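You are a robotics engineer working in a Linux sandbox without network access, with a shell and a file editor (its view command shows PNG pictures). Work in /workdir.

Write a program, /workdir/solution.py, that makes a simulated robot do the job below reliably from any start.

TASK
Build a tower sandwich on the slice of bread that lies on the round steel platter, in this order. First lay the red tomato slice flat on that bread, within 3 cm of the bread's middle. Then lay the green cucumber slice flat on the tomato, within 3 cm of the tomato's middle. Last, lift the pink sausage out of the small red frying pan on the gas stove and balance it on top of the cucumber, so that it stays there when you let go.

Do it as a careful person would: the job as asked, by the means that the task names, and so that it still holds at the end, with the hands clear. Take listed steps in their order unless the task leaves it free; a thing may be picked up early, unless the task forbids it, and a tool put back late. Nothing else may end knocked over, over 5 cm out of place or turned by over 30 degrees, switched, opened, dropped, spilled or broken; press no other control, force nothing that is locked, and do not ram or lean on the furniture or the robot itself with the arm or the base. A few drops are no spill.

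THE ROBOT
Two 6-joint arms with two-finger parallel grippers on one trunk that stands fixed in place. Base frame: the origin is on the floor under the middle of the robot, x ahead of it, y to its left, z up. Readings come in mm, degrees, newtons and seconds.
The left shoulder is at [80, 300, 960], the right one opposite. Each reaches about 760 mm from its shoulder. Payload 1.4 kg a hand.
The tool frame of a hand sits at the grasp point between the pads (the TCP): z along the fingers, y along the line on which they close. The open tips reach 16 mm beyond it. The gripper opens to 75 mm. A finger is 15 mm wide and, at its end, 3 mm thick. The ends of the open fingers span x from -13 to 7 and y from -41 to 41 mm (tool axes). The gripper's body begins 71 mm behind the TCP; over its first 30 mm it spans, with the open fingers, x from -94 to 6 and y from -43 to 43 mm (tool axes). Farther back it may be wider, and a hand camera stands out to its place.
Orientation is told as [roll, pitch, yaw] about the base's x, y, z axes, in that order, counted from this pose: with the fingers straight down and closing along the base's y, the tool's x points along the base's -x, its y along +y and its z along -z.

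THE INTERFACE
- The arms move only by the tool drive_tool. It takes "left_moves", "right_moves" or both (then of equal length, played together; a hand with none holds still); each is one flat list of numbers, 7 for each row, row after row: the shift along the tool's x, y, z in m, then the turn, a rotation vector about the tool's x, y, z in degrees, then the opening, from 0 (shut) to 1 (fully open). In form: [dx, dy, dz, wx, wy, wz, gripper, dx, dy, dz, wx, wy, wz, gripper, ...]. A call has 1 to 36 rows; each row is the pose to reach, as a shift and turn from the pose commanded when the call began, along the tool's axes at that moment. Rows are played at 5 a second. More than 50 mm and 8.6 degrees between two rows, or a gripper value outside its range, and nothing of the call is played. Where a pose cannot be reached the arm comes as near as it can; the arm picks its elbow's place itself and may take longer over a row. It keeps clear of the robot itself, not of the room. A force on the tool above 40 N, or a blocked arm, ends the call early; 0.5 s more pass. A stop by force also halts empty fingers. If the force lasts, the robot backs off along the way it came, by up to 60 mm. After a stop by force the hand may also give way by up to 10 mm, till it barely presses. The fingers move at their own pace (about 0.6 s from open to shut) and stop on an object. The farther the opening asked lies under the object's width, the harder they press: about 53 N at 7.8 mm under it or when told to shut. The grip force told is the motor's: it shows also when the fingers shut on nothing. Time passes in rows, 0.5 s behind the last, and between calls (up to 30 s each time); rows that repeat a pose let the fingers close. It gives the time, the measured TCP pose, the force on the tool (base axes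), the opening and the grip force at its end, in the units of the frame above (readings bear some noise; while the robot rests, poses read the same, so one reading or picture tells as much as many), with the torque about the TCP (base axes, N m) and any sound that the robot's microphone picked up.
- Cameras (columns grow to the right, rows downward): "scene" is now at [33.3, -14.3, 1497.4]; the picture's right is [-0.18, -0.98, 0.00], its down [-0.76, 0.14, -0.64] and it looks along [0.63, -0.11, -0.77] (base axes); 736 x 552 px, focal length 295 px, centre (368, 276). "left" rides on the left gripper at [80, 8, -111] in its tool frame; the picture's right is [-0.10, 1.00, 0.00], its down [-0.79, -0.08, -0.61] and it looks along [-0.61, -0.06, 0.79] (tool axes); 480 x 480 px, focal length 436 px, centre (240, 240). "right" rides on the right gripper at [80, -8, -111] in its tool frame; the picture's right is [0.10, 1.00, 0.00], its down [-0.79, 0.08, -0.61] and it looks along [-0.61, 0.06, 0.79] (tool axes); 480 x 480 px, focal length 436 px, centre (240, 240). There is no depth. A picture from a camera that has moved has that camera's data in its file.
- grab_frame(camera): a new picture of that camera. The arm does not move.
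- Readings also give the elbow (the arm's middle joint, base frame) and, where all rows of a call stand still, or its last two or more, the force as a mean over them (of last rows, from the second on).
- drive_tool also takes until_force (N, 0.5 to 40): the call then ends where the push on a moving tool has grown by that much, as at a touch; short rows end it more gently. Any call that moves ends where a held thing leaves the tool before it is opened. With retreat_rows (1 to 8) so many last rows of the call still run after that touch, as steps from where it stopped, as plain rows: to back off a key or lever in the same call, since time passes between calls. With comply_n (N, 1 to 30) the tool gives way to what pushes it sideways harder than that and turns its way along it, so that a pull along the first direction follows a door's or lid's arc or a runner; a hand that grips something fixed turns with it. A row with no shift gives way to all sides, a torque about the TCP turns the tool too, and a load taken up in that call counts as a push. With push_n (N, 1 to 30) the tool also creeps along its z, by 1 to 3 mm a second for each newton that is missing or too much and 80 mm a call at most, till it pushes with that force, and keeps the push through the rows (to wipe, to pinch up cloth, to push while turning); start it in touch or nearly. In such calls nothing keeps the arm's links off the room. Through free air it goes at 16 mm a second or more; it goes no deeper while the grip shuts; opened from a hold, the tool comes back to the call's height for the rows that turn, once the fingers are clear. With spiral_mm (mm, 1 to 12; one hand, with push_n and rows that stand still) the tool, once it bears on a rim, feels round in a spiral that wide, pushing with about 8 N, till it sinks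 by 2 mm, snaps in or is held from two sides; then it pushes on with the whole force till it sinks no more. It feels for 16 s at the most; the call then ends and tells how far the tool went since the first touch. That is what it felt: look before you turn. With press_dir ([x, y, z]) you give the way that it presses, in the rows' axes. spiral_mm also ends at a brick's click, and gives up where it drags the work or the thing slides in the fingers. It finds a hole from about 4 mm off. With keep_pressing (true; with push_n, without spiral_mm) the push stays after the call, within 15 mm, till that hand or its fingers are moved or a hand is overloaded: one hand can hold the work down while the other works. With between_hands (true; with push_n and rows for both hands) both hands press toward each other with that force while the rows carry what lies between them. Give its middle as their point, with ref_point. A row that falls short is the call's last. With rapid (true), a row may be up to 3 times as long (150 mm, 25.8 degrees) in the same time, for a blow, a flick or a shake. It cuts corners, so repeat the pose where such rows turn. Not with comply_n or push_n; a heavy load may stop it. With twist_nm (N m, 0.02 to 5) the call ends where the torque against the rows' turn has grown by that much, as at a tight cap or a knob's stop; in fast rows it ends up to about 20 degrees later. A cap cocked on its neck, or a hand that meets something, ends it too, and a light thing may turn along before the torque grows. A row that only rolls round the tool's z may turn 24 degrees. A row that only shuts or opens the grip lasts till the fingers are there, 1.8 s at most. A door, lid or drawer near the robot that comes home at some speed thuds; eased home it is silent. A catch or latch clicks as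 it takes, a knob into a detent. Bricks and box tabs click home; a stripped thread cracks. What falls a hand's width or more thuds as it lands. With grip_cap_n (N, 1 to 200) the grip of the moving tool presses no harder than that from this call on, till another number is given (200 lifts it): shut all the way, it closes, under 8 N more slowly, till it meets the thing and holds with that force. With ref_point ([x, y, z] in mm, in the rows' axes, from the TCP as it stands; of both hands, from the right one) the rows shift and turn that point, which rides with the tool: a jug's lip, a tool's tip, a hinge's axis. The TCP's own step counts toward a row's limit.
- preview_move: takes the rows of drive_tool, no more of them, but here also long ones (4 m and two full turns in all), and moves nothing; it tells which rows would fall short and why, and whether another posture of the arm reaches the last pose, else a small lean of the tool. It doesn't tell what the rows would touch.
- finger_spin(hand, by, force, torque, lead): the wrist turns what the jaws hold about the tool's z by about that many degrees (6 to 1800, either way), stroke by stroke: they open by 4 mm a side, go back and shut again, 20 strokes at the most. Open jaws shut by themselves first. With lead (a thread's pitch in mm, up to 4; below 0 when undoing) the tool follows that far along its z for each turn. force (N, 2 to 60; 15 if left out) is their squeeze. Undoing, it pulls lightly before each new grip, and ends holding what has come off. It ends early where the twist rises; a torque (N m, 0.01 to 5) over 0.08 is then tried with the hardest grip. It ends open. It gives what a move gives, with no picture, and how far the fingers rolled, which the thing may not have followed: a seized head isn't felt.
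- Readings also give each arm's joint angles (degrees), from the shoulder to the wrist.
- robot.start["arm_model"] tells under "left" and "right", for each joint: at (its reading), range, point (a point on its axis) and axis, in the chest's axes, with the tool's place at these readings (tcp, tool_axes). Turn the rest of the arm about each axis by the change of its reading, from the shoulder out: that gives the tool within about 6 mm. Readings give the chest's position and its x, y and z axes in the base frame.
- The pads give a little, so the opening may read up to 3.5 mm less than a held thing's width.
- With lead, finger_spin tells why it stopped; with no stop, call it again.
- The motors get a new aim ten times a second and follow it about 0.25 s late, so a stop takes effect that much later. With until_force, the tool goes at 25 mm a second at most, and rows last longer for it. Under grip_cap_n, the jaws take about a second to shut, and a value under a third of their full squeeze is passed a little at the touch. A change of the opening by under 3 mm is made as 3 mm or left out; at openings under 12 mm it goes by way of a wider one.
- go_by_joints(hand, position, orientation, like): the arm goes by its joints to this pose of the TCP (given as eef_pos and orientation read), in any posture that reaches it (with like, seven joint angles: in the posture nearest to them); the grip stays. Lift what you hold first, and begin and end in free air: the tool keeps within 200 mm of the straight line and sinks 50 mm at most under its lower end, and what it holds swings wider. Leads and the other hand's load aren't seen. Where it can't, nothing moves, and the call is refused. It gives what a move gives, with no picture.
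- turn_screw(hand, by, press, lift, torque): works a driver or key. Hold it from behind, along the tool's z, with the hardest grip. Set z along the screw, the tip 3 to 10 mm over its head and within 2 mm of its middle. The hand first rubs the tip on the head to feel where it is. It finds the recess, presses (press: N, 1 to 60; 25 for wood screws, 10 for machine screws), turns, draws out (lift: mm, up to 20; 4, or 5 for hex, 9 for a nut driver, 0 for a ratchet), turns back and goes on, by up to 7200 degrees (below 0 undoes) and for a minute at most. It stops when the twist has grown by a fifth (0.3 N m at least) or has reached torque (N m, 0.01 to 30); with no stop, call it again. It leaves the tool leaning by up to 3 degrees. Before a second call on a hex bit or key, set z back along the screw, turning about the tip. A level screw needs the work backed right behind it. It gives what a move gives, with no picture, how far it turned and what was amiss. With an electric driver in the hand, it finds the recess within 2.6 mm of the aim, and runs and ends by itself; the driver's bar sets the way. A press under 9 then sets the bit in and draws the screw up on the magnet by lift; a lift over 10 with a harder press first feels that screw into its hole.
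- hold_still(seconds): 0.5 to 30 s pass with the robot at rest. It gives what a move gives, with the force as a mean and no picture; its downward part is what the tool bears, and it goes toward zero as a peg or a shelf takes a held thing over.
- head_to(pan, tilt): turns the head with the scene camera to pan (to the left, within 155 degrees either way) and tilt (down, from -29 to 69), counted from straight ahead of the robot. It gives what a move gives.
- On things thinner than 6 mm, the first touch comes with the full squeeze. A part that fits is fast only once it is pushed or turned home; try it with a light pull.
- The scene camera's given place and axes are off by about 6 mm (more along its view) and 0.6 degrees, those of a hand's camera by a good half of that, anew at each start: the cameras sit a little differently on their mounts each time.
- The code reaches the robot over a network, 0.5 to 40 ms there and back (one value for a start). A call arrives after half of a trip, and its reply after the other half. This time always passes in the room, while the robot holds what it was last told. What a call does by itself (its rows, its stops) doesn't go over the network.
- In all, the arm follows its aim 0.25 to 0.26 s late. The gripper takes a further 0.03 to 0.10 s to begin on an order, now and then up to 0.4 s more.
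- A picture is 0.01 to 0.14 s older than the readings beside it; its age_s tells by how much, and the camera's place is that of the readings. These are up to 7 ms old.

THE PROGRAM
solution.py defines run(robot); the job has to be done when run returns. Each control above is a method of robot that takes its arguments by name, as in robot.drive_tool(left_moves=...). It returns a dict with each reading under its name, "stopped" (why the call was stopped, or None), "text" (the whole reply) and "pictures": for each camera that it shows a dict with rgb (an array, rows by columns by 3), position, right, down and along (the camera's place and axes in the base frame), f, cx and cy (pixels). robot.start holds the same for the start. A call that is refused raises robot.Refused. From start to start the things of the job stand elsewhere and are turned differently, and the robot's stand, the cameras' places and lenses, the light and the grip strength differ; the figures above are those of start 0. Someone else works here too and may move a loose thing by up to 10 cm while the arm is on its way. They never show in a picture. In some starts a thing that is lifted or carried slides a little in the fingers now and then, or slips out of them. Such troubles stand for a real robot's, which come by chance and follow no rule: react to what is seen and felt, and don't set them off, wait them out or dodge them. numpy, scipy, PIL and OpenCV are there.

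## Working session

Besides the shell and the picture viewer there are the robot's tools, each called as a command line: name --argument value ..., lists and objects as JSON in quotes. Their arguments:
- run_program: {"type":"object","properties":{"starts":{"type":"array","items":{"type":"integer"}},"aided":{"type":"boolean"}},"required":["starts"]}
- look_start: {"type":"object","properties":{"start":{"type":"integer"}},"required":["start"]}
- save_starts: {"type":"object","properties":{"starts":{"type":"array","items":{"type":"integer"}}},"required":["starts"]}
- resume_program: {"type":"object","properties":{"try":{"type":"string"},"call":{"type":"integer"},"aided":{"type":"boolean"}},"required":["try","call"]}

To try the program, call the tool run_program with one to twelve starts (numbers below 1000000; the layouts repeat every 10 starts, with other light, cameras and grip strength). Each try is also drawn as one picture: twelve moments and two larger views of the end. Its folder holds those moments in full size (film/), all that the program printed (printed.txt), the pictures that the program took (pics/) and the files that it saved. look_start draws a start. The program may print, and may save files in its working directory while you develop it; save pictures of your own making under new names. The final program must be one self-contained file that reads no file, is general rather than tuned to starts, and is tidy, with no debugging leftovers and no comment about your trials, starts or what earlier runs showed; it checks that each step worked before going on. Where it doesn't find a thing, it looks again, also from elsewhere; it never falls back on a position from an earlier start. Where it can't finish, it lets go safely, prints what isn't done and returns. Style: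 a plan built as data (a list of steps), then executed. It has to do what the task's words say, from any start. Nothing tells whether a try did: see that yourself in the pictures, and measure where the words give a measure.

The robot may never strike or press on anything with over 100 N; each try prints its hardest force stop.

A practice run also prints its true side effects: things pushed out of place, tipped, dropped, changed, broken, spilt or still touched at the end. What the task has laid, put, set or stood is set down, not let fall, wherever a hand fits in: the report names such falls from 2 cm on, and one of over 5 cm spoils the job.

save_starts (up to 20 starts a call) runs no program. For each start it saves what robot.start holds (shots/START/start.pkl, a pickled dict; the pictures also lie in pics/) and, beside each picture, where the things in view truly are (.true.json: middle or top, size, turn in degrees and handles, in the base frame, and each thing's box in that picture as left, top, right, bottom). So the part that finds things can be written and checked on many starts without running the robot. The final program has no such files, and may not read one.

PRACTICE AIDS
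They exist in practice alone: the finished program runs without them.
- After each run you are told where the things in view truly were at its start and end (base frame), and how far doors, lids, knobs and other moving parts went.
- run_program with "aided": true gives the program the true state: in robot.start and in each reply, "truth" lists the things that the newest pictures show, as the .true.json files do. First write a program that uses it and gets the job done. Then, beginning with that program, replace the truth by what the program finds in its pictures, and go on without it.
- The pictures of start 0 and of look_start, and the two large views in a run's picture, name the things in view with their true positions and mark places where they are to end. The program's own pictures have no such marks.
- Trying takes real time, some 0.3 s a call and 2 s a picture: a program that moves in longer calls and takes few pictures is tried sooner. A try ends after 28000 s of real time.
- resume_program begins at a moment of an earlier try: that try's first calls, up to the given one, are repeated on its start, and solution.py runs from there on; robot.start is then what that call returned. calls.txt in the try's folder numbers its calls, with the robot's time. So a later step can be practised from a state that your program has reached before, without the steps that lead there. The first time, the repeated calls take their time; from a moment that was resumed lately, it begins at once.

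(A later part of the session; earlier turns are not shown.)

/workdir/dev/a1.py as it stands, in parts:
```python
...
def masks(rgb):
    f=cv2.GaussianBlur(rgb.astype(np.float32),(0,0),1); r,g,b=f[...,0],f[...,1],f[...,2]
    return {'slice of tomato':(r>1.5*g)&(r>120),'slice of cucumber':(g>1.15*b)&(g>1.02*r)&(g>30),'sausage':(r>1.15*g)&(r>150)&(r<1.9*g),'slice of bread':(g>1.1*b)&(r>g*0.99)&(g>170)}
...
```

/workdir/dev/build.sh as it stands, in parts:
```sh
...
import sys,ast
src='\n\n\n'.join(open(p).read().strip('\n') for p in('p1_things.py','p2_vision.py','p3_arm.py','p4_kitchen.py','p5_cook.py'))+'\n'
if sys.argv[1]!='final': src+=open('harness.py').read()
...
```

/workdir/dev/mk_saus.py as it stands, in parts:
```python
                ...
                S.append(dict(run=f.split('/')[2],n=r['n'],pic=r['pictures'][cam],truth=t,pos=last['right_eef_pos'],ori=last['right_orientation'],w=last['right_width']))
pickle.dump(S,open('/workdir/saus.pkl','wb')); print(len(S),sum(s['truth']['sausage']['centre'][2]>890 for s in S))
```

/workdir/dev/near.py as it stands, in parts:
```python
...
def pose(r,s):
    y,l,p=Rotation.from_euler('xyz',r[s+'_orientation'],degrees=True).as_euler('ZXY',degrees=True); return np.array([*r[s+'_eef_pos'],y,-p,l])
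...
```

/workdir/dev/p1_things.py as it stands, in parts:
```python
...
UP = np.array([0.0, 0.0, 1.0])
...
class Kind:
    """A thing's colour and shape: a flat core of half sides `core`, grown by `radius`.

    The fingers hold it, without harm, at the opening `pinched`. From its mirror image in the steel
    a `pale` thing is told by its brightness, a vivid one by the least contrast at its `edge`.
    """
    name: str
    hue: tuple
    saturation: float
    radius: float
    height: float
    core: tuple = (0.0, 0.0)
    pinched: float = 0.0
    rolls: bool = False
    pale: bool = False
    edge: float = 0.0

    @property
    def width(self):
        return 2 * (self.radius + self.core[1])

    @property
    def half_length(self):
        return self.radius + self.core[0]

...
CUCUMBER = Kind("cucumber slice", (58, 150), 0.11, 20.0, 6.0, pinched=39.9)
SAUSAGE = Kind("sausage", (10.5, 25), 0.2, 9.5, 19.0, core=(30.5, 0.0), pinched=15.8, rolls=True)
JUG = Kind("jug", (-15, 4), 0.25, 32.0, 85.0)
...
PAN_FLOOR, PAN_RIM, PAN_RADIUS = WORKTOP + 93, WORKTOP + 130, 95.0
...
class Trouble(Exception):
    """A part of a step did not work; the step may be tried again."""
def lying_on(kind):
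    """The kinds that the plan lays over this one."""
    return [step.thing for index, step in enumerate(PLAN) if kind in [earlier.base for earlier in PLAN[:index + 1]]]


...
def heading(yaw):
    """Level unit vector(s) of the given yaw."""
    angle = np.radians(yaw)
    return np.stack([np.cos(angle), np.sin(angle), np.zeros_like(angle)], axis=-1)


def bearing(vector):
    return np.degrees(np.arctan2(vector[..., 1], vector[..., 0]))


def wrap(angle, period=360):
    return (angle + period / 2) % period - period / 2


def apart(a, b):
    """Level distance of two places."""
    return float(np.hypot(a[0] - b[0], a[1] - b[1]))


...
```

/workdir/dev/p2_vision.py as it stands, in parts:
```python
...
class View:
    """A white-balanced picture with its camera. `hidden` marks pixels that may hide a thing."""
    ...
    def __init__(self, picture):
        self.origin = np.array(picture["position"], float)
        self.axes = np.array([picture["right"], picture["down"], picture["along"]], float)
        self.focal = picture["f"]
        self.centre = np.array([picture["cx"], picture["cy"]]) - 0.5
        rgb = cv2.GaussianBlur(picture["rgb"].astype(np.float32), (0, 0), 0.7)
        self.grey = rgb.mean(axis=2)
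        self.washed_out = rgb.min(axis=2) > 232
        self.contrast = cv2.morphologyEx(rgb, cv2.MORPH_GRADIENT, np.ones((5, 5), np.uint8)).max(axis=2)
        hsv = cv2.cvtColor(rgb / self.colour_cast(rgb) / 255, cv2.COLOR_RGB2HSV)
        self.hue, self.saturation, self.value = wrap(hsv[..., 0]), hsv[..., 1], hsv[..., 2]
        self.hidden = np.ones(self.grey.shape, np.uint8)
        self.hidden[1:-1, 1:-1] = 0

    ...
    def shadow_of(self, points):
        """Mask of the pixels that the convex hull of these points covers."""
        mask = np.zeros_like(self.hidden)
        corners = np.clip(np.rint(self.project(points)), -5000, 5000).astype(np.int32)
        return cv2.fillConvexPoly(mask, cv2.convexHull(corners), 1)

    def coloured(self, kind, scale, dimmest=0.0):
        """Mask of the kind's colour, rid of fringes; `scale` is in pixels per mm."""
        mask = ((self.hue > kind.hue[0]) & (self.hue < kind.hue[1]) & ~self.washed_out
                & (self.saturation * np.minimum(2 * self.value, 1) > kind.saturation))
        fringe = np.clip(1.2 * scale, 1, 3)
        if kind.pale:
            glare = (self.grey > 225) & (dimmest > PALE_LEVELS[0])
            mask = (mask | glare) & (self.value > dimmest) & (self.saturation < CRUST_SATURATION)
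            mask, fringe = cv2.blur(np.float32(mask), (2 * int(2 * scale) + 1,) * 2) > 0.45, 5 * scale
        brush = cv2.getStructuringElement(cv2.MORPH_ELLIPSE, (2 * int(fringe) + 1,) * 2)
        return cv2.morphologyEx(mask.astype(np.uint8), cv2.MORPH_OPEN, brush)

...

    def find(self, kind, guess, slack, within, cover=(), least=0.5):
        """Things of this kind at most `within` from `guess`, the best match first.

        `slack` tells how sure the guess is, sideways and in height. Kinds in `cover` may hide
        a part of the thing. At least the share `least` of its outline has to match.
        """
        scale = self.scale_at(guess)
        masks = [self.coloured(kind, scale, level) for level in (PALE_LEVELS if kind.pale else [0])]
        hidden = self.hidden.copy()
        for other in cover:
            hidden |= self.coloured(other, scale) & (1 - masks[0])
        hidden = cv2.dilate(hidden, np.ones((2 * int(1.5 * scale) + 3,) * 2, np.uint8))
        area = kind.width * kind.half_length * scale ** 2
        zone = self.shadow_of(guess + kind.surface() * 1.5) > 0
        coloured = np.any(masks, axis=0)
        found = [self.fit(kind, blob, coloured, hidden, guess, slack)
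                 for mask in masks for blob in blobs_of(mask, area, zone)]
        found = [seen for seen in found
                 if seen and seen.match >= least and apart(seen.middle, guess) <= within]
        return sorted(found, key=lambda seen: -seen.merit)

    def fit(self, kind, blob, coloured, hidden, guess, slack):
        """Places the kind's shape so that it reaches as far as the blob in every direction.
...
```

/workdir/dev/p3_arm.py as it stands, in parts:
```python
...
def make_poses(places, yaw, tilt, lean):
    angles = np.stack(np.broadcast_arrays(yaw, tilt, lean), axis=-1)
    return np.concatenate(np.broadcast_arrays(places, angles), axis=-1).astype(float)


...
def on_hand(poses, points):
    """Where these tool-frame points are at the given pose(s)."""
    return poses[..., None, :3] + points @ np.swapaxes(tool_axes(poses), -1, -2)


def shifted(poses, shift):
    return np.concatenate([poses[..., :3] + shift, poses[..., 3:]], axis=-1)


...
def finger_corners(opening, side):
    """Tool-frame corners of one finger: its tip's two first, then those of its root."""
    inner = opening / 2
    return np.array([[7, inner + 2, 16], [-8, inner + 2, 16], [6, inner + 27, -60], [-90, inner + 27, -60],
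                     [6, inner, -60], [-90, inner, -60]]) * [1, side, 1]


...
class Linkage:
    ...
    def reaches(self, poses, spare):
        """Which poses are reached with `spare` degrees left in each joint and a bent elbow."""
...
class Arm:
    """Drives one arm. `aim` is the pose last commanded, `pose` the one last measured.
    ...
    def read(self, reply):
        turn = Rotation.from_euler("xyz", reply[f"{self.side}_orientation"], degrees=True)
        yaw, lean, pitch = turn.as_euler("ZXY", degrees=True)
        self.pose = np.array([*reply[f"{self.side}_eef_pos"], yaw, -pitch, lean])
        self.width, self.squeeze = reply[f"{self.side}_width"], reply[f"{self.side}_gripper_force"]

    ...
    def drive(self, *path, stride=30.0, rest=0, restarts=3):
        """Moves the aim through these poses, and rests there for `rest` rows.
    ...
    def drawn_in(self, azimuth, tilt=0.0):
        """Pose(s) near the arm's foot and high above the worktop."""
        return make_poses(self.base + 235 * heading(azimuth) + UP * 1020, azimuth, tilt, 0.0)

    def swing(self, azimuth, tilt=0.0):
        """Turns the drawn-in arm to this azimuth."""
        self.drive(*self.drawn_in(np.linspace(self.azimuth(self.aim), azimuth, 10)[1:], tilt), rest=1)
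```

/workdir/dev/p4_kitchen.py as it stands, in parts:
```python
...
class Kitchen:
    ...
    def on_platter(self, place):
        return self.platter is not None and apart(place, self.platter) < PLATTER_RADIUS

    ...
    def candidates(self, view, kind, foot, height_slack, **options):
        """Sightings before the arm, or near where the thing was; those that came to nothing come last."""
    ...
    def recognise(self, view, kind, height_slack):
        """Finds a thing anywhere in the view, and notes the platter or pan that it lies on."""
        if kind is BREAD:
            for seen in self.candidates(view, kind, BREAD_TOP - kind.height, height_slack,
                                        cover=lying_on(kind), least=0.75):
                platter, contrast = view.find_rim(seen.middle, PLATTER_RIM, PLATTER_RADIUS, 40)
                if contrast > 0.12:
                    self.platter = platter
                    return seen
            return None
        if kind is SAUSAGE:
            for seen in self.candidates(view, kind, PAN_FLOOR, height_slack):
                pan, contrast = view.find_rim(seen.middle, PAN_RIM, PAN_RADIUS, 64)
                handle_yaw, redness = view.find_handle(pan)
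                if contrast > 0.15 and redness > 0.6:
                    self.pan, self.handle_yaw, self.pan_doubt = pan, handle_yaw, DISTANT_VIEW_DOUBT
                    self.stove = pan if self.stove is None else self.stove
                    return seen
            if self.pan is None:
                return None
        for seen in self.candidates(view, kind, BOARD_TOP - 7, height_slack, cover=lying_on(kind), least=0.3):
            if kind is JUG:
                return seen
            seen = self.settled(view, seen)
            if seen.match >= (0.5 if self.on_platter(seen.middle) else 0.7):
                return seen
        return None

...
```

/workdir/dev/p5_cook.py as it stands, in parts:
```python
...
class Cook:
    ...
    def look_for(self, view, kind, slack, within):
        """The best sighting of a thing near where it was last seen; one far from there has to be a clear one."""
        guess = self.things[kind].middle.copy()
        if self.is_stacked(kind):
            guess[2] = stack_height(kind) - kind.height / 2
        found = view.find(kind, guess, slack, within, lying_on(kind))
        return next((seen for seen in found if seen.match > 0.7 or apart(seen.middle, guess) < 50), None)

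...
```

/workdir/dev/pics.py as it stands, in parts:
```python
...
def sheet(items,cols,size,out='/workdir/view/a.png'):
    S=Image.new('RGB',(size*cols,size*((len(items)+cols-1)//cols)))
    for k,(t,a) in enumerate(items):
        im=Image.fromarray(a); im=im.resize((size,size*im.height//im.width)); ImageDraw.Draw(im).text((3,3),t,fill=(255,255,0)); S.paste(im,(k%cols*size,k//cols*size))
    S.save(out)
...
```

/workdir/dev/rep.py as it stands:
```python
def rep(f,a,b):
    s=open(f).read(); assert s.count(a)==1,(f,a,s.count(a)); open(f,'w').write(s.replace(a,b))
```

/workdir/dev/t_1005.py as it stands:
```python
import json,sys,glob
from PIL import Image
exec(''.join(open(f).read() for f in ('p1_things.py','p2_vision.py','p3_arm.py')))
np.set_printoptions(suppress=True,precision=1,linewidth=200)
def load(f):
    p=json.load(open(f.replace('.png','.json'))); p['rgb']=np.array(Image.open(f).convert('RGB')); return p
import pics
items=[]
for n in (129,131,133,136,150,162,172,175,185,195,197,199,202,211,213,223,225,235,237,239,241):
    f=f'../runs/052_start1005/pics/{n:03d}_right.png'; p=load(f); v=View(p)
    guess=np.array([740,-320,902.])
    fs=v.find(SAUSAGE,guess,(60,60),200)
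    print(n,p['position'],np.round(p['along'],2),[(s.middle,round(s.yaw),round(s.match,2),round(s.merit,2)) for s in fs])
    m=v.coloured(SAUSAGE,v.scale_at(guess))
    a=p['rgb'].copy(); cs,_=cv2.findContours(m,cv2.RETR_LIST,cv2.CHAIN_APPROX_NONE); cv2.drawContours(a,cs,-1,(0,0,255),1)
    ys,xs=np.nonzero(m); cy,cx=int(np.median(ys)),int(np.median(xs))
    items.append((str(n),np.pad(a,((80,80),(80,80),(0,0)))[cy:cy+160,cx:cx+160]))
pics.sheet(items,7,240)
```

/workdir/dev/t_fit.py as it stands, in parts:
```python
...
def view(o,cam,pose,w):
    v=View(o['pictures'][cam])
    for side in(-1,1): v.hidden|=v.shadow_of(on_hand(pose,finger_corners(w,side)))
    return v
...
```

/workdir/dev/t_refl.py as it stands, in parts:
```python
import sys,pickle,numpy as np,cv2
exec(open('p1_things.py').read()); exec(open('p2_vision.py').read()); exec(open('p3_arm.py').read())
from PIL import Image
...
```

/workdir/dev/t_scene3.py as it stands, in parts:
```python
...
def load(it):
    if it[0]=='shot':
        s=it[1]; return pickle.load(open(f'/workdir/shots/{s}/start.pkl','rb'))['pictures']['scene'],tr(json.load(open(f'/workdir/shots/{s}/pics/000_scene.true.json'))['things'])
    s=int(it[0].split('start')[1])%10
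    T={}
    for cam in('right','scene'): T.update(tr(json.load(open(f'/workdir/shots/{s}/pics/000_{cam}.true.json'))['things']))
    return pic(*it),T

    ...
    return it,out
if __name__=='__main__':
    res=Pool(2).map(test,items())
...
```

```bash
cd /workdir/dev; cp p2_vision.py p2_052.txt; cp p1_things.py p1_052.txt; cat > t_bleach.py <<'E'
import pickle,sys,numpy as np,json
from PIL import Image
from multiprocessing import Pool
old=sys.argv[1]=='old'
exec(''.join(open(f).read() for f in (('p1_052.txt','p2_052.txt') if old else ('p1_things.py','p2_vision.py'))+('p3_arm.py',)))
np.set_printoptions(suppress=True,precision=1,linewidth=200)
S=pickle.load(open('/workdir/saus.pkl','rb'))
pan=[s for s in S if s['truth']['sausage']['centre'][2]>890]; low=[s for s in S if s['truth']['sausage']['centre'][2]<890]
def one(a):
    s,gain=a
    p=dict(s['pic']); p['rgb']=np.clip(p['rgb']*gain,0,255).astype(np.uint8); v=View(p)
    yaw,lean,pitch=Rotation.from_euler('xyz',s['ori'],degrees=True).as_euler('ZXY',degrees=True); pose=np.array([*s['pos'],yaw,-pitch,lean])
    for side in(-1,1): v.hidden|=v.shadow_of(on_hand(pose,finger_corners(s['w'],side)))
    t=np.array(s['truth']['sausage']['centre']); f=v.find(SAUSAGE,t,(60,60 if t[2]>890 else 15),130)
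    f=[x for x in f if x.match>.7 or apart(x.middle,t)<50]
    if not f: return [np.nan]*7
    x=f[0]; c=np.array(s['truth']['sausage']['corners']); e=max([c[1]-c[0],c[2]-c[1]],key=np.linalg.norm)
    return [np.linalg.norm(x.middle-v.origin)-np.linalg.norm(t-v.origin),*(x.middle-t),wrap(x.yaw-bearing(e),180),x.match,x.merit]
if __name__=='__main__':
    out={}
    with Pool(2) as P:
        for name,D in(('pan',pan),('low',low[::2])):
            for gain in eval(sys.argv[2]):
                r=np.array(P.map(one,[(s,gain) for s in D])); out[name,gain]=r; ok=~np.isnan(r[:,0])
                print(name,gain,'found',ok.sum(),'/',len(r),'range',np.percentile(r[ok,0],[0,5,50,95,100]),'yaw',np.percentile(abs(r[ok,4]),[50,95,100]),'merit',np.percentile(r[ok,6],[5,50])*100,flush=True)
    pickle.dump(out,open(f'/tmp/bl_{sys.argv[1]}.pkl','wb'))
E
time python3 t_bleach.py old "(1.0,1.15,1.3)"; python3 - <<'E'
import pickle,numpy as np,json
from PIL import Image
S=pickle.load(open('/workdir/saus.pkl','rb'))
import cv2
exec(''.join(open('/workdir/dev/'+f).read() for f in ('p1_things.py','p2_vision.py')))
R=[]
for s in S:
    if s['truth']['sausage']['centre'][2]>890:
        v=View(s['pic']); m=v.coloured(SAUSAGE,1.4)>0
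        if m.sum()>200: R.append([*np.median(s['pic']['rgb'][m],axis=0),np.percentile(s['pic']['rgb'][m][:,0],90), s['pic']['rgb'].max()])
R=np.array(R); print(np.percentile(R,[0,10,50,90,100],axis=0))
a=np.array(Image.open('/workdir/runs/052_start1005/pics/199_right.png').convert('RGB')); 
for y in range(60,112,6): print([a[y,x].tolist() for x in range(215,265,8)])
E
```

```text
pan 1.0 found 215 / 227 range [-21.9 -14.9  -6.8   4.8  92.8] yaw [ 1.3  6.8 87.7] merit [85.7 88.2]
pan 1.15 found 216 / 227 range [-19.9 -14.   -5.8  11.1  94.4] yaw [ 1.3  7.4 87.7] merit [58.2 87.6]
pan 1.3 found 203 / 227 range [-16.8 -12.8   1.1  65.1  96.5] yaw [ 3.1 33.4 87.8] merit [17.9 76.6]
low 1.0 found 125 / 128 range [-28.6 -15.6  -5.    9.7  18.4] yaw [ 2.2 14.2 14.7] merit [42.9 73. ]
low 1.15 found 123 / 128 range [-27.5 -25.7  -5.2  10.3  19.3] yaw [ 2.1 14.1 14.6] merit [39.6 72.4]
low 1.3 found 121 / 128 range [-28.1 -25.   -5.   13.6  42.7] yaw [ 2.4 13.8 14.7] merit [23.6 66.2]
[[128.   90.   80.  142.  226. ]
 [157.  116.6  98.  184.  252.6]
 [202.  148.  127.  219.  255. ]
 [228.  171.  149.  242.  255. ]
 [254.  195.  174.  255.  255. ]]
[[255, 255, 255], [255, 255, 255], [255, 253, 250], [197, 194, 190], [255, 238, 219], [255, 192, 162], [255, 195, 163]]
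[[255, 253, 253], [255, 255, 255], [212, 207, 203], [255, 252, 242], [255, 231, 201], [255, 216, 186], [255, 212, 181]]
[[253, 255, 255], [216, 208, 207], [249, 236, 229], [252, 231, 206], [254, 228, 197], [250, 238, 210], [252, 238, 209]]
[[220, 213, 214], [220, 206, 200], [253, 219, 194], [255, 229, 200], [255, 239, 205], [255, 252, 217], [252, 228, 196]]
[[224, 211, 205], [254, 230, 206], [252, 225, 197], [252, 231, 198], [255, 235, 201], [255, 239, 207], [255, 255, 250]]
[[254, 246, 220], [255, 235, 204], [255, 236, 203], [255, 226, 191], [255, 230, 196], [255, 255, 242], [254, 253, 255]]
[[255, 250, 217], [253, 242, 208], [255, 251, 214], [255, 241, 209], [255, 255, 247], [255, 255, 255], [255, 255, 255]]
[[254, 241, 209], [253, 241, 204], [255, 246, 211], [255, 255, 250], [254, 253, 255], [254, 254, 254], [255, 255, 255]]
[[255, 242, 209], [255, 238, 203], [253, 251, 247], [254, 253, 254], [254, 254, 254], [255, 255, 255], [255, 255, 254]]
real	0m43.146s
user	1m21.198s
sys	0m1.099s
```

```bash
cd /workdir/dev; python3 - <<'E'
from rep import rep
rep('p1_things.py','''    a `pale` thing is told by its brightness, a vivid one by the least contrast at its `edge`.
''','''    a `pale` thing is told by its brightness, a vivid one by the least contrast at its `edge`.
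    A thing that `bleaches` looks yellowish where the picture is too bright for its red.
''')
rep('p1_things.py','''    pale: bool = False
''','''    pale: bool = False
    bleaches: bool = False
''')
rep('p1_things.py','pinched=15.8, rolls=True)','pinched=15.8, rolls=True, bleaches=True)')
rep('p2_vision.py','''        self.hidden = np.ones(self.grey.shape, np.uint8)
''','''        self.bleached = (rgb[..., 0] > 238) & (self.hue > 10) & (self.hue < 68) & (self.saturation > 0.09)
        self.hidden = np.ones(self.grey.shape, np.uint8)
''')
rep('p2_vision.py','''    def coloured(self, kind, scale, dimmest=0.0):
        """Mask of the kind's colour, rid of fringes; `scale` is in pixels per mm."""
        mask = ((self.hue > kind.hue[0]) & (self.hue < kind.hue[1]) & ~self.washed_out
                & (self.saturation * np.minimum(2 * self.value, 1) > kind.saturation))
''','''    def coloured(self, kind, scale, dimmest=0.0, also=False):
        """Mask of the kind's colour and the pixels in `also`, rid of fringes; `scale` is in pixels per mm."""
        mask = ((self.hue > kind.hue[0]) & (self.hue < kind.hue[1])
                & (self.saturation * np.minimum(2 * self.value, 1) > kind.saturation) | also) & ~self.washed_out
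''')
rep('p2_vision.py','''        hidden = self.hidden.copy()
        for other in cover:''','''        if kind.bleaches and self.bleached.any():
            masks.append(self.coloured(kind, scale, also=self.bleached))
        hidden = self.hidden.copy()
        for other in cover:''')
rep('p2_vision.py','''        coloured = np.any(masks, axis=0)
        found = [self.fit(kind, blob, coloured, hidden, guess, slack)
''','''        found = [self.fit(kind, blob, np.any(masks, axis=0) if kind.pale else mask, hidden, guess, slack)
''')
E
time python3 t_bleach.py new "(1.0,1.15,1.3,1.5,1.7)"; python3 t_1005.py
```

```text
pan 1.0 found 215 / 227 range [-23.8 -15.6  -7.2   4.2  92.8] yaw [ 1.4  6.8 87.7] merit [85.8 88.6]
pan 1.15 found 216 / 227 range [-22.3 -17.3  -7.2   6.1  94.4] yaw [ 1.2  6.9 87.7] merit [85.6 88.5]
pan 1.3 found 218 / 227 range [-20.3 -16.   -7.4  10.4  92.2] yaw [ 1.3  7.5 87.8] merit [70.5 88.9]
pan 1.5 found 200 / 227 range [-17.5 -14.2  -2.6  52.   95.8] yaw [ 3.3 37.8 89.5] merit [37.8 83.2]
pan 1.7 found 126 / 227 range [-16.6 -11.1  11.   69.6  95.9] yaw [ 5.7 45.9 88.2] merit [ 7.3 61.8]
low 1.0 found 127 / 128 range [-29.9 -16.3  -5.   10.3  34.5] yaw [ 2.3 14.3 81. ] merit [41.5 72.8]
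low 1.15 found 125 / 128 range [-28.8 -27.1  -5.2  12.3  45.9] yaw [ 2.2 14.1 56.8] merit [40.5 70.4]
low 1.3 found 126 / 128 range [-35.2 -27.2  -5.4  11.1  42.7] yaw [ 2.4 13.9 24.1] merit [35.4 66. ]
low 1.5 found 127 / 128 range [-50.6 -26.3  -5.6  13.7  35.4] yaw [ 3.1 27.7 88.1] merit [20.2 59. ]
low 1.7 found 123 / 128 range [-47.4 -30.2  -5.   23.4  52. ] yaw [ 2.8 21.9 89.2] merit [14.2 45.6]
129 [476.9, -341.1, 1077.6] [ 1.  -0.  -0.2] [(array([ 752.6, -355.5,  943.7]), 138, np.float64(1.0), np.float64(0.89))]
131 [457.7, -391.4, 1091.7] [ 1.   0.1 -0.2] [(array([ 748.2, -361.3,  927.6]), 137, np.float64(1.0), np.float64(0.88)), (array([ 781.4, -356.5,  904.9]), 135, np.float64(0.75), np.float64(0.33))]
133 [431.6, -356.7, 1129.3] [ 1.   0.  -0.2] [(array([ 751.3, -357.2,  929.7]), 138, np.float64(1.0), np.float64(0.87))]
136 [436.1, -295.8, 1130.7] [ 1.  -0.1 -0.2] [(array([ 744.8, -353. ,  938.5]), 136, np.float64(1.0), np.float64(0.89)), (array([ 763.9, -355.5,  923.1]), 136, np.float64(0.81), np.float64(0.45))]
150 [480.6, -341.9, 1086.4] [ 1.  -0.  -0.2] [(array([ 761.7, -358.5, 1005.1]), 139, np.float64(1.0), np.float64(0.88)), (array([ 770.9, -358.9, 1001.3]), 138, np.float64(0.94), np.float64(0.55))]
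162 [476.3, -339.2, 1086.5] [ 1.  -0.  -0.2] [(array([ 751.4, -355.4,  945.9]), 138, np.float64(1.0), np.float64(0.91)), (array([ 783.7, -349.3,  922.7]), 151, np.float64(0.78), np.float64(0.3))]
172 [475.0, -341.2, 1089.7] [ 1.  -0.  -0.2] [(array([ 747.9, -355.7,  950.7]), 138, np.float64(1.0), np.float64(0.89)), (array([ 762.4, -355.2,  941.2]), 138, np.float64(0.86), np.float64(0.52))]
175 [413.6, -376.7, 1147.8] [ 1.   0.1 -0.2] [(array([ 764.6, -362.3,  922.4]), 137, np.float64(0.89), np.float64(0.58))]
185 [475.6, -340.2, 1089.0] [ 1.  -0.  -0.2] [(array([ 749.3, -356.1,  953.7]), 139, np.float64(1.0), np.float64(0.91)), (array([ 786.9, -351. ,  925.7]), 147, np.float64(0.89), np.float64(0.43))]
195 [475.4, -339.6, 1090.2] [ 1.  -0.  -0.2] [(array([ 753.4, -354.6,  938.1]), 138, np.float64(1.0), np.float64(0.86))]
197 [457.0, -389.9, 1101.8] [ 1.   0.1 -0.2] [(array([ 748.6, -361. ,  928.9]), 139, np.float64(1.0), np.float64(0.88)), (array([ 822. , -345.4,  875.7]), 146, np.float64(0.72), np.float64(0.27))]
199 [458.0, -287.6, 1106.0] [ 1.  -0.2 -0.2] [(array([ 751.7, -352. ,  929.5]), 137, np.float64(1.0), np.float64(0.85)), (array([ 752.5, -334.4,  886.6]), 168, np.float64(0.5), np.float64(0.07))]
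202 [481.5, -323.6, 1077.1] [ 1.  -0.  -0.2] [(array([ 747.8, -354.4,  927. ]), 137, np.float64(1.0), np.float64(0.91))]
211 [476.3, -339.9, 1088.7] [ 1.  -0.  -0.2] [(array([ 755.3, -356.6,  963.5]), 139, np.float64(1.0), np.float64(0.9)), (array([ 815.1, -338.8,  926. ]), -7, np.float64(0.5), np.float64(0.16))]
213 [455.2, -390.2, 1100.6] [ 1.   0.1 -0.2] [(array([ 747.7, -360.6,  925.5]), 139, np.float64(1.0), np.float64(0.88)), (array([ 790.7, -354.8,  894.4]), 134, np.float64(0.67), np.float64(0.24))]
223 [475.8, -339.7, 1086.2] [ 1.  -0.  -0.2] [(array([ 754.3, -355.4,  940.5]), 138, np.float64(1.0), np.float64(0.82))]
225 [457.3, -391.1, 1100.4] [ 1.   0.1 -0.2] [(array([ 751.2, -360.7,  927.3]), 138, np.float64(1.0), np.float64(0.87)), (array([ 823.6, -344.1,  874.6]), 149, np.float64(0.69), np.float64(0.25))]
235 [474.4, -339.9, 1085.6] [ 1.  -0.  -0.2] [(array([ 747.7, -354.8,  931.2]), 138, np.float64(1.0), np.float64(0.91))]
237 [456.4, -390.3, 1096.6] [ 1.   0.1 -0.2] [(array([ 764.4, -359.3,  917.3]), 136, np.float64(0.86), np.float64(0.52))]
239 [458.1, -288.1, 1105.8] [ 1.  -0.2 -0.2] [(array([ 751.1, -351.9,  929.9]), 137, np.float64(1.0), np.float64(0.87)), (array([ 747.2, -338.6,  890.1]), -3, np.float64(0.5), np.float64(0.07))]
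241 [478.0, -354.8, 1078.5] [ 1.   0.1 -0.2] [(array([ 744.6, -357.3,  928.6]), 137, np.float64(1.0), np.float64(0.9)), (array([ 751.4, -356.8,  924.1]), 137, np.float64(0.94), np.float64(0.63))]
real	2m6.113s
user	4m1.975s
sys	0m1.511s
```

```bash
cd /workdir/dev; cp p1_052.txt p1_things.py; python3 - <<'E'
from rep import rep
rep('p2_vision.py','''        if kind.bleaches and self.bleached.any():
''','''        if bleached:
''')
rep('p2_vision.py','''cover=(), least=0.5):
        """Things of this kind at most `within` from `guess`, the best match first.

        `slack` tells how sure the guess is, sideways and in height. Kinds in `cover` may hide
        a part of the thing. At least the share `least` of its outline has to match.
''','''cover=(), least=0.5, bleached=False):
        """Things of this kind at most `within` from `guess`, the best match first.

        `slack` tells how sure the guess is, sideways and in height. Kinds in `cover` may hide
        a part of the thing. At least the share `least` of its outline has to match. A pink thing
        may be `bleached`: it looks yellowish where the picture is too bright for its red.
''')
rep('p4_kitchen.py','self.candidates(view, kind, PAN_FLOOR, height_slack):','self.candidates(view, kind, PAN_FLOOR, height_slack, bleached=True):')
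rep('p5_cook.py','''        found = view.find(kind, guess, slack, within, lying_on(kind))
''','''        found = view.find(kind, guess, slack, within, lying_on(kind),
                          bleached=kind is SAUSAGE and not self.kitchen.on_platter(guess))
''')
rep('t_bleach.py',"else 15),130)","else 15),130,**({} if old else dict(bleached=t[2]>890)))")
import pickle,numpy as np,pics
S=pickle.load(open('/workdir/saus.pkl','rb')); pan=[s for s in S if s['truth']['sausage']['centre'][2]>890]
r=pickle.load(open('/tmp/bl_new.pkl','rb'))['pan',1.0]
bad=[k for k in range(len(r)) if not(abs(r[k,0])<25 and abs(r[k,4])<15)]
pics.sheet([(f"{pan[k]['run']} #{pan[k]['n']} {r[k,0]:.0f} {r[k,4]:.0f}",pan[k]['pic']['rgb']) for k in bad],7,230); print(len(bad))
E
```

```text
16
```

View /workdir/view/a.png

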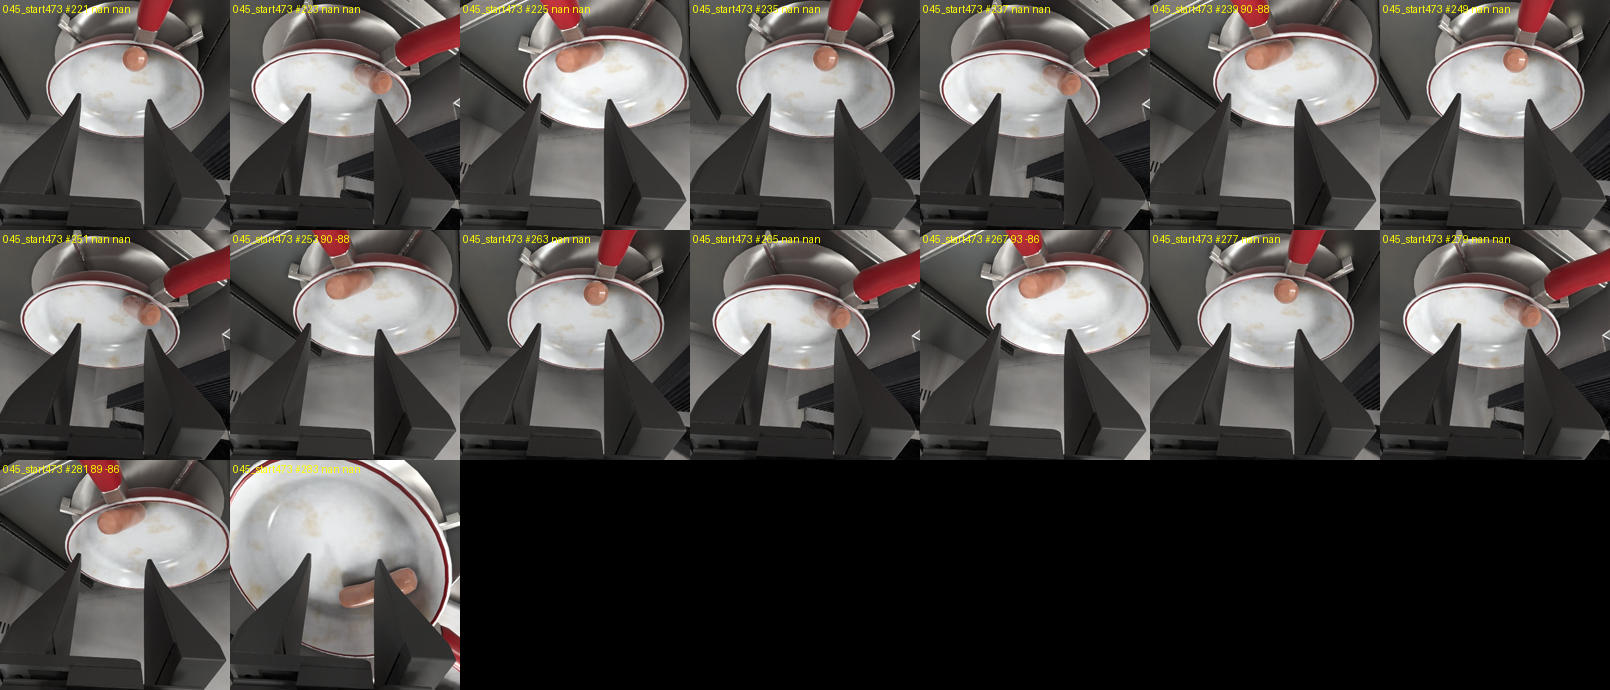

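```bash
cd /workdir/dev; python3 - <<'E'
src='\n\n\n'.join(open(p).read().strip('\n') for p in('p1_things.py','p2_vision.py','p3_arm.py'))+'''

np.set_printoptions(suppress=True, precision=1, linewidth=200)
def run(robot):
    out=open('e.txt','w')
    arm=Arm(robot,'right'); az=-82.
    arm.swing(az)
    for z,rel,tilt,lean in((1050,0,40,0),(965,-35,62,0),(930,-42,55,8),(1000,-15,50,0)):
        rs=np.arange(400,800,0.5); P=make_poses(arm.base+rs[:,None]*heading(az)+UP*z,az+rel,float(tilt),float(lean))
        line=f'z{z} t{tilt}:'
        for spare in(8,6,5,4,3,2,1,0):
            ok=arm.linkage.reaches(P,spare)
            if not ok.any(): continue
            goal=P[np.flatnonzero(ok)[-1]]
            if spare==8: arm.drive(shifted(goal,-60*heading(az)))
            try:
                arm.drive(goal,rest=1); r=robot.hold_still(seconds=1.0); arm.read(r)
                line+=f" s{spare} e{r['right_joint angles'][3]:.0f} dz{arm.pose[2]-goal[2]:.0f}"
                if r['stopped']: raise Trouble('hold')
                if (arm.aim!=goal).any(): raise Trouble('reach')
            except Trouble as e:
                line+=f' s{spare} STOP {str(e)[:12]}'; arm.read(robot.hold_still(seconds=1.0)); arm.aim=arm.pose; break
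        print(line,file=out,flush=True)
        arm.drive(arm.drawn_in(az),rest=3)
        if np.linalg.norm((arm.pose-arm.aim)[:3])>9: print('  resync',arm.pose-arm.aim,file=out); arm.aim=arm.pose
'''
open('../solution.py','w').write(src)
E
```

```text
(no output)
```

run_program --starts '[1005,600,601,604,605,610]' --aided true

```text
start 1005: the program ran to its end; ended at 111 s after 73 calls; force stops 0; side effects: none; picture: runs/059_start1005/film.png
truly, at the start (base frame, mm): slice of tomato middle [412.0, -505.0, 804.0], turned -79.0 degrees; slice of bread middle [468.0, -27.0, 824.0]; slice of cucumber middle [420.0, -220.0, 817.0], turned 180.0 degrees; sausage middle [738.0, -348.0, 903.0]; chopping board middle [463.0, -88.0, 807.0], turned 180.0 degrees; steel platter middle [468.0, -25.0, 825.0], turned 180.0 degrees; right press dial middle [611.0, -115.0, 864.0], turned to 0.0 degrees (shut 0.0, open 240.0); left press dial middle [611.0, 150.0, 864.0], turned to 0.0 degrees (shut 0.0, open 240.0); red frying pan middle [651.0, -320.0, 920.0], turned 174.0 degrees; drip tray middle [629.0, 46.0, 915.0], turned 180.0 degrees; cartridge lever middle [605.0, -507.0, 828.0], slid to 30.0 (shut 0.0, open 30.0)
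truly, at the end (base frame, mm): slice of tomato middle [412.0, -505.0, 804.0], turned -79.0 degrees; slice of bread middle [468.0, -27.0, 824.0]; slice of cucumber middle [420.0, -220.0, 817.0], turned 180.0 degrees; sausage middle [738.0, -348.0, 903.0]; left press dial middle [611.0, 150.0, 864.0], turned to 0.0 degrees (shut 0.0, open 240.0); jug lid middle [452.0, -680.0, 980.0], turned 180.0 degrees; drink jug middle [452.0, -680.0, 883.0], turned 180.0 degrees; steel platter middle [468.0, -25.0, 825.0], turned 180.0 degrees; drip tray middle [629.0, 46.0, 915.0], turned 180.0 degrees
truly, parts that move: right press dial turns from 0 (shut) to 240 (open) degrees: 0 at the start, 0 to 0 on the way, 0 at the end; left press dial turns from 0 (shut) to 240 (open) degrees: 0 at the start, 0 to 0 on the way, 0 at the end; cartridge lever slides from 0 (shut) to 30 (open) mm: 30 at the start, 30 to 30 on the way, 30 at the end

start 600: the program ran to its end; ended at 111 s after 73 calls; force stops 0; side effects: none; picture: runs/059_start600/film.png
truly, at the start (base frame, mm): slice of tomato middle [410.0, -439.0, 804.0], turned 165.0 degrees; slice of bread middle [468.0, -27.0, 824.0]; slice of cucumber middle [420.0, -220.0, 817.0], turned 180.0 degrees; chopping board middle [463.0, -88.0, 807.0], turned 180.0 degrees; steel platter middle [468.0, -25.0, 825.0], turned 180.0 degrees; right press dial middle [611.0, -115.0, 864.0], turned to 0.0 degrees (shut 0.0, open 240.0); drip tray middle [629.0, 46.0, 915.0], turned 180.0 degrees; left press dial middle [611.0, 150.0, 864.0], turned to 0.0 degrees (shut 0.0, open 240.0)
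truly, at the end (base frame, mm): slice of tomato middle [410.0, -439.0, 804.0], turned 165.0 degrees; slice of bread middle [468.0, -27.0, 824.0]; slice of cucumber middle [420.0, -220.0, 817.0], turned 180.0 degrees; sausage middle [738.0, -348.0, 903.0]; steel platter middle [468.0, -25.0, 825.0], turned 180.0 degrees; chopping board middle [463.0, -88.0, 807.0], turned 180.0 degrees; drip tray middle [629.0, 46.0, 915.0], turned 180.0 degrees; jug lid middle [452.0, -680.0, 980.0], turned 180.0 degrees; left press dial middle [611.0, 150.0, 864.0], turned to 0.0 degrees (shut 0.0, open 240.0); right press dial middle [611.0, -115.0, 864.0], turned to 0.0 degrees (shut 0.0, open 240.0); drink jug middle [452.0, -680.0, 883.0], turned 180.0 degrees
truly, parts that move: right press dial turns from 0 (shut) to 240 (open) degrees: 0 at the start, 0 to 0 on the way, 0 at the end; left press dial turns from 0 (shut) to 240 (open) degrees: 0 at the start, 0 to 0 on the way, 0 at the end; griddle dial turns from 0 (shut) to 240 (open) degrees: 0 at the start, 0 to 0 on the way, 0 at the end

start 601: the program ran to its end; ended at 110 s after 73 calls; force stops 0; side effects: none; picture: runs/059_start601/film.png
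truly, at the start (base frame, mm): slice of tomato middle [452.0, -552.0, 804.0], turned 112.0 degrees; slice of bread middle [468.0, -26.0, 824.0]; slice of cucumber middle [420.0, -220.0, 817.0], turned -180.0 degrees; sausage middle [738.0, -348.0, 903.0]; jug lid middle [452.0, -680.0, 980.0], turned -180.0 degrees; drink jug middle [452.0, -680.0, 883.0], turned -180.0 degrees; left press dial middle [611.0, 150.0, 864.0], turned to 0.0 degrees (shut 0.0, open 240.0); steel platter middle [468.0, -25.0, 825.0], turned -180.0 degrees; drip tray middle [628.0, 46.0, 915.0], turned -180.0 degrees; stove knob middle [604.0, -575.0, 846.0], turned to 0.0 degrees (shut 0.0, open 150.0); cartridge lever middle [605.0, -506.0, 828.0], slid to 30.0 (shut 0.0, open 30.0)
truly, at the end (base frame, mm): slice of tomato middle [452.0, -552.0, 804.0], turned 112.0 degrees; slice of bread middle [468.0, -26.0, 824.0]; slice of cucumber middle [420.0, -220.0, 817.0], turned -180.0 degrees; sausage middle [738.0, -348.0, 903.0]; left press dial middle [611.0, 150.0, 864.0], turned to 0.0 degrees (shut 0.0, open 240.0); jug lid middle [452.0, -680.0, 980.0], turned -180.0 degrees; steel platter middle [468.0, -25.0, 825.0], turned -180.0 degrees; drink jug middle [452.0, -680.0, 883.0], turned -180.0 degrees; drip tray middle [628.0, 46.0, 915.0], turned -180.0 degrees
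truly, parts that move: left press dial turns from 0 (shut) to 240 (open) degrees: 0 at the start, 0 to 0 on the way, 0 at the end; stove knob turns from 0 (shut) to 150 (open) degrees: 0 at the start, 0 to 0 on the way, 0 at the end; cartridge lever slides from 0 (shut) to 30 (open) mm: 30 at the start, 30 to 30 on the way, 30 at the end; griddle dial turns from 0 (shut) to 240 (open) degrees: 0 at the start, 0 to 0 on the way, 0 at the end

start 604: the program ran to its end; ended at 110 s after 73 calls; force stops 0; side effects: none; picture: runs/059_start604/film.png
truly, at the start (base frame, mm): slice of tomato middle [491.0, -456.0, 804.0], turned -46.0 degrees; slice of bread middle [468.0, 23.0, 824.0]; slice of cucumber middle [420.0, -170.0, 817.0], turned 180.0 degrees; sausage middle [738.0, -298.0, 903.0]; jug lid middle [452.0, -630.0, 980.0], turned 180.0 degrees; steel platter middle [468.0, 25.0, 825.0], turned 180.0 degrees; chopping board middle [463.0, -38.0, 807.0], turned 180.0 degrees; drink jug middle [452.0, -630.0, 883.0], turned 180.0 degrees; drip tray middle [629.0, 96.0, 915.0], turned 180.0 degrees; right press dial middle [611.0, -65.0, 864.0], turned to 0.0 degrees (shut 0.0, open 240.0); stove knob middle [604.0, -525.0, 846.0], turned to 0.0 degrees (shut 0.0, open 150.0); griddle dial middle [553.0, -745.0, 925.0], turned to 0.0 degrees (shut 0.0, open 240.0); cartridge lever middle [605.0, -457.0, 828.0], slid to 30.0 (shut 0.0, open 30.0); steel dish middle [457.0, -805.0, 825.0], turned -160.0 degrees; steel dish middle [458.0, -805.0, 816.0], turned 180.0 degrees; milk pan middle [585.0, -710.0, 1077.0], turned -176.0 degrees
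truly, at the end (base frame, mm): slice of tomato middle [491.0, -456.0, 804.0], turned -46.0 degrees; slice of bread middle [468.0, 23.0, 824.0]; slice of cucumber middle [420.0, -170.0, 817.0], turned 180.0 degrees; sausage middle [738.0, -298.0, 903.0]; steel platter middle [468.0, 25.0, 825.0], turned 180.0 degrees; chopping board middle [463.0, -38.0, 807.0], turned 180.0 degrees; jug lid middle [452.0, -630.0, 980.0], turned 180.0 degrees; drip tray middle [629.0, 96.0, 915.0], turned 180.0 degrees; right press dial middle [611.0, -65.0, 864.0], turned to 0.0 degrees (shut 0.0, open 240.0); drink jug middle [452.0, -630.0, 883.0], turned 180.0 degrees
truly, parts that move: right press dial turns from 0 (shut) to 240 (open) degrees: 0 at the start, 0 to 0 on the way, 0 at the end; stove knob turns from 0 (shut) to 150 (open) degrees: 0 at the start, 0 to 0 on the way, 0 at the end; griddle dial turns from 0 (shut) to 240 (open) degrees: 0 at the start, 0 to 0 on the way, 0 at the end; cartridge lever slides from 0 (shut) to 30 (open) mm: 30 at the start, 30 to 30 on the way, 30 at the end

start 605: the program ran to its end; ended at 112 s after 73 calls; force stops 0; side effects: none; picture: runs/059_start605/film.png
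truly, at the start (base frame, mm): slice of tomato middle [412.0, -505.0, 804.0], turned -79.0 degrees; slice of bread middle [468.0, -27.0, 824.0]; slice of cucumber middle [420.0, -220.0, 817.0], turned 180.0 degrees; sausage middle [738.0, -348.0, 903.0]; steel platter middle [468.0, -25.0, 825.0], turned 180.0 degrees; jug lid middle [452.0, -680.0, 980.0], turned 180.0 degrees; chopping board middle [463.0, -88.0, 807.0], turned 180.0 degrees; drink jug middle [452.0, -680.0, 883.0], turned 180.0 degrees; drip tray middle [629.0, 46.0, 915.0], turned 180.0 degrees; left press dial middle [611.0, 150.0, 864.0], turned to 0.0 degrees (shut 0.0, open 240.0); right press dial middle [611.0, -115.0, 864.0], turned to 0.0 degrees (shut 0.0, open 240.0); stove knob middle [604.0, -575.0, 846.0], turned to 0.0 degrees (shut 0.0, open 150.0); cartridge lever middle [605.0, -507.0, 828.0], slid to 30.0 (shut 0.0, open 30.0)
truly, at the end (base frame, mm): slice of tomato middle [412.0, -505.0, 804.0], turned -79.0 degrees; slice of bread middle [468.0, -27.0, 824.0]; slice of cucumber middle [420.0, -220.0, 817.0], turned 180.0 degrees; sausage middle [738.0, -348.0, 903.0]; steel platter middle [468.0, -25.0, 825.0], turned 180.0 degrees; chopping board middle [463.0, -88.0, 807.0], turned 180.0 degrees; drip tray middle [629.0, 46.0, 915.0], turned 180.0 degrees; jug lid middle [452.0, -680.0, 980.0], turned 180.0 degrees; left press dial middle [611.0, 150.0, 864.0], turned to 0.0 degrees (shut 0.0, open 240.0); right press dial middle [611.0, -115.0, 864.0], turned to 0.0 degrees (shut 0.0, open 240.0); drink jug middle [452.0, -680.0, 883.0], turned 180.0 degrees
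truly, parts that move: left press dial turns from 0 (shut) to 240 (open) degrees: 0 at the start, 0 to 0 on the way, 0 at the end; right press dial turns from 0 (shut) to 240 (open) degrees: 0 at the start, 0 to 0 on the way, 0 at the end; stove knob turns from 0 (shut) to 150 (open) degrees: 0 at the start, 0 to 0 on the way, 0 at the end; cartridge lever slides from 0 (shut) to 30 (open) mm: 30 at the start, 30 to 30 on the way, 30 at the end; griddle dial turns from 0 (shut) to 240 (open) degrees: 0 at the start, 0 to 0 on the way, 0 at the end

start 610: the program ran to its end; ended at 111 s after 73 calls; force stops 0; side effects: none; picture: runs/059_start610/film.png
truly, at the start (base frame, mm): slice of tomato middle [410.0, -439.0, 804.0], turned 165.0 degrees; slice of bread middle [468.0, -27.0, 824.0]; slice of cucumber middle [420.0, -220.0, 817.0], turned 180.0 degrees; steel platter middle [468.0, -25.0, 825.0], turned 180.0 degrees; chopping board middle [463.0, -88.0, 807.0], turned 180.0 degrees; right press dial middle [611.0, -115.0, 864.0], turned to 0.0 degrees (shut 0.0, open 240.0); drip tray middle [629.0, 46.0, 915.0], turned 180.0 degrees
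truly, at the end (base frame, mm): slice of tomato middle [410.0, -439.0, 804.0], turned 165.0 degrees; slice of bread middle [468.0, -27.0, 824.0]; slice of cucumber middle [420.0, -220.0, 817.0], turned 180.0 degrees; sausage middle [738.0, -348.0, 903.0]; steel platter middle [468.0, -25.0, 825.0], turned 180.0 degrees; chopping board middle [463.0, -88.0, 807.0], turned 180.0 degrees; drip tray middle [629.0, 46.0, 915.0], turned 180.0 degrees; jug lid middle [452.0, -680.0, 980.0], turned 180.0 degrees; right press dial middle [611.0, -115.0, 864.0], turned to 0.0 degrees (shut 0.0, open 240.0); drink jug middle [452.0, -680.0, 883.0], turned 180.0 degrees
truly, parts that move: right press dial turns from 0 (shut) to 240 (open) degrees: 0 at the start, 0 to 0 on the way, 0 at the end; griddle dial turns from 0 (shut) to 240 (open) degrees: 0 at the start, 0 to 0 on the way, 0 at the end
```

```bash
cd /workdir/runs; for d in 059_*; do echo $d; cat $d/e.txt; done
```

```text
059_start1005
z1050 t40: s8 e43 dz5 s6 e36 dz5 s5 e32 dz5 s4 e30 dz5 s3 e27 dz5 s2 e24 dz5 s1 e23 dz5 s0 e20 dz5
z965 t62: s8 e43 dz8 s6 e38 dz6 s5 e34 dz7 s4 e30 dz7 s3 e27 dz7 s2 e24 dz8 s1 e21 dz7 s0 e19 dz7
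z930 t55: s8 e45 dz8 s6 e39 dz7 s5 e36 dz7 s4 e32 dz6 s3 e27 dz5 s2 e25 dz7 s1 e25 dz7 s0 e22 dz7
z1000 t50: s8 e43 dz7 s6 e37 dz4 s5 e34 dz5 s4 e29 dz6 s3 e26 dz6 s2 e22 dz7 s1 e20 dz6 s0 e20 dz6
059_start600
z1050 t40: s8 e43 dz6 s6 e36 dz4 s5 e33 dz4 s4 e30 dz4 s3 e26 dz4 s2 e24 dz4 s1 e20 dz4 s0 e18 dz4
z965 t62: s8 e43 dz8 s6 e37 dz6 s5 e34 dz6 s4 e30 dz6 s3 e27 dz7 s2 e24 dz7 s1 e20 dz6 s0 e20 dz6
z930 t55: s8 e43 dz8 s6 e35 dz6 s5 e32 dz8 s4 e29 dz7 s3 e25 dz8 s2 e22 dz7 s1 e20 dz7 s0 e17 dz7
z1000 t50: s8 e44 dz4 s6 e36 dz5 s5 e33 dz6 s4 e29 dz6 s3 e26 dz6 s2 e24 dz6 s1 e20 dz6 s0 e19 dz7
059_start601
z1050 t40: s8 e44 dz4 s6 e37 dz4 s5 e33 dz5 s4 e30 dz5 s3 e27 dz5 s2 e22 dz6 s1 e20 dz5 s0 e19 dz5
z965 t62: s8 e40 dz9 s6 e34 dz6 s5 e31 dz7 s4 e28 dz7 s3 e23 dz7 s2 e20 dz7 s1 e19 dz7 s0 e19 dz7
z930 t55: s8 e44 dz6 s6 e37 dz4 s5 e35 dz6 s4 e31 dz6 s3 e26 dz7 s2 e22 dz8 s1 e20 dz8 s0 e18 dz9
z1000 t50: s8 e44 dz8 s6 e37 dz7 s5 e33 dz7 s4 e30 dz7 s3 e27 dz6 s2 e20 dz7 s1 e19 dz7 s0 e19 dz7
059_start604
z1050 t40: s8 e42 dz6 s6 e36 dz4 s5 e32 dz5 s4 e28 dz5 s3 e26 dz4 s2 e21 dz4 s1 e19 dz5 s0 e18 dz4
z965 t62: s8 e44 dz6 s6 e38 dz4 s5 e34 dz5 s4 e31 dz6 s3 e29 dz6 s2 e25 dz7 s1 e22 dz7 s0 e22 dz7
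z930 t55: s8 e46 dz6 s6 e38 dz5 s5 e35 dz6 s4 e31 dz6 s3 e28 dz6 s2 e26 dz6 s1 e21 dz7 s0 e18 dz6
z1000 t50: s8 e43 dz6 s6 e35 dz5 s5 e31 dz6 s4 e28 dz6 s3 e26 dz6 s2 e21 dz6 s1 e19 dz6 s0 e17 dz6
059_start605
z1050 t40: s8 e43 dz5 s6 e36 dz4 s5 e33 dz4 s4 e30 dz4 s3 e25 dz4 s2 e20 dz5 s1 e19 dz5 s0 e18 dz4
z965 t62: s8 e42 dz9 s6 e36 dz6 s5 e33 dz6 s4 e31 dz7 s3 e27 dz7 s2 e23 dz7 s1 e20 dz6 s0 e20 dz6
z930 t55: s8 e44 dz8 s6 e37 dz6 s5 e33 dz7 s4 e29 dz7 s3 e26 dz6 s2 e23 dz7 s1 e21 dz6 s0 e19 dz6
z1000 t50: s8 e43 dz8 s6 e38 dz6 s5 e33 dz6 s4 e30 dz6 s3 e27 dz6 s2 e23 dz6 s1 e22 dz5 s0 e21 dz6
059_start610
z1050 t40: s8 e44 dz4 s6 e37 dz2 s5 e35 dz3 s4 e32 dz3 s3 e28 dz4 s2 e25 dz4 s1 e23 dz4 s0 e20 dz4
z965 t62: s8 e41 dz8 s6 e36 dz5 s5 e33 dz6 s4 e29 dz7 s3 e26 dz7 s2 e23 dz7 s1 e21 dz7 s0 e19 dz7
z930 t55: s8 e42 dz9 s6 e36 dz6 s5 e32 dz8 s4 e29 dz7 s3 e26 dz7 s2 e23 dz7 s1 e19 dz8 s0 e18 dz8
z1000 t50: s8 e44 dz5 s6 e37 dz4 s5 e32 dz6 s4 e29 dz6 s3 e28 dz6 s2 e26 dz6 s1 e23 dz6 s0 e18 dz6
```

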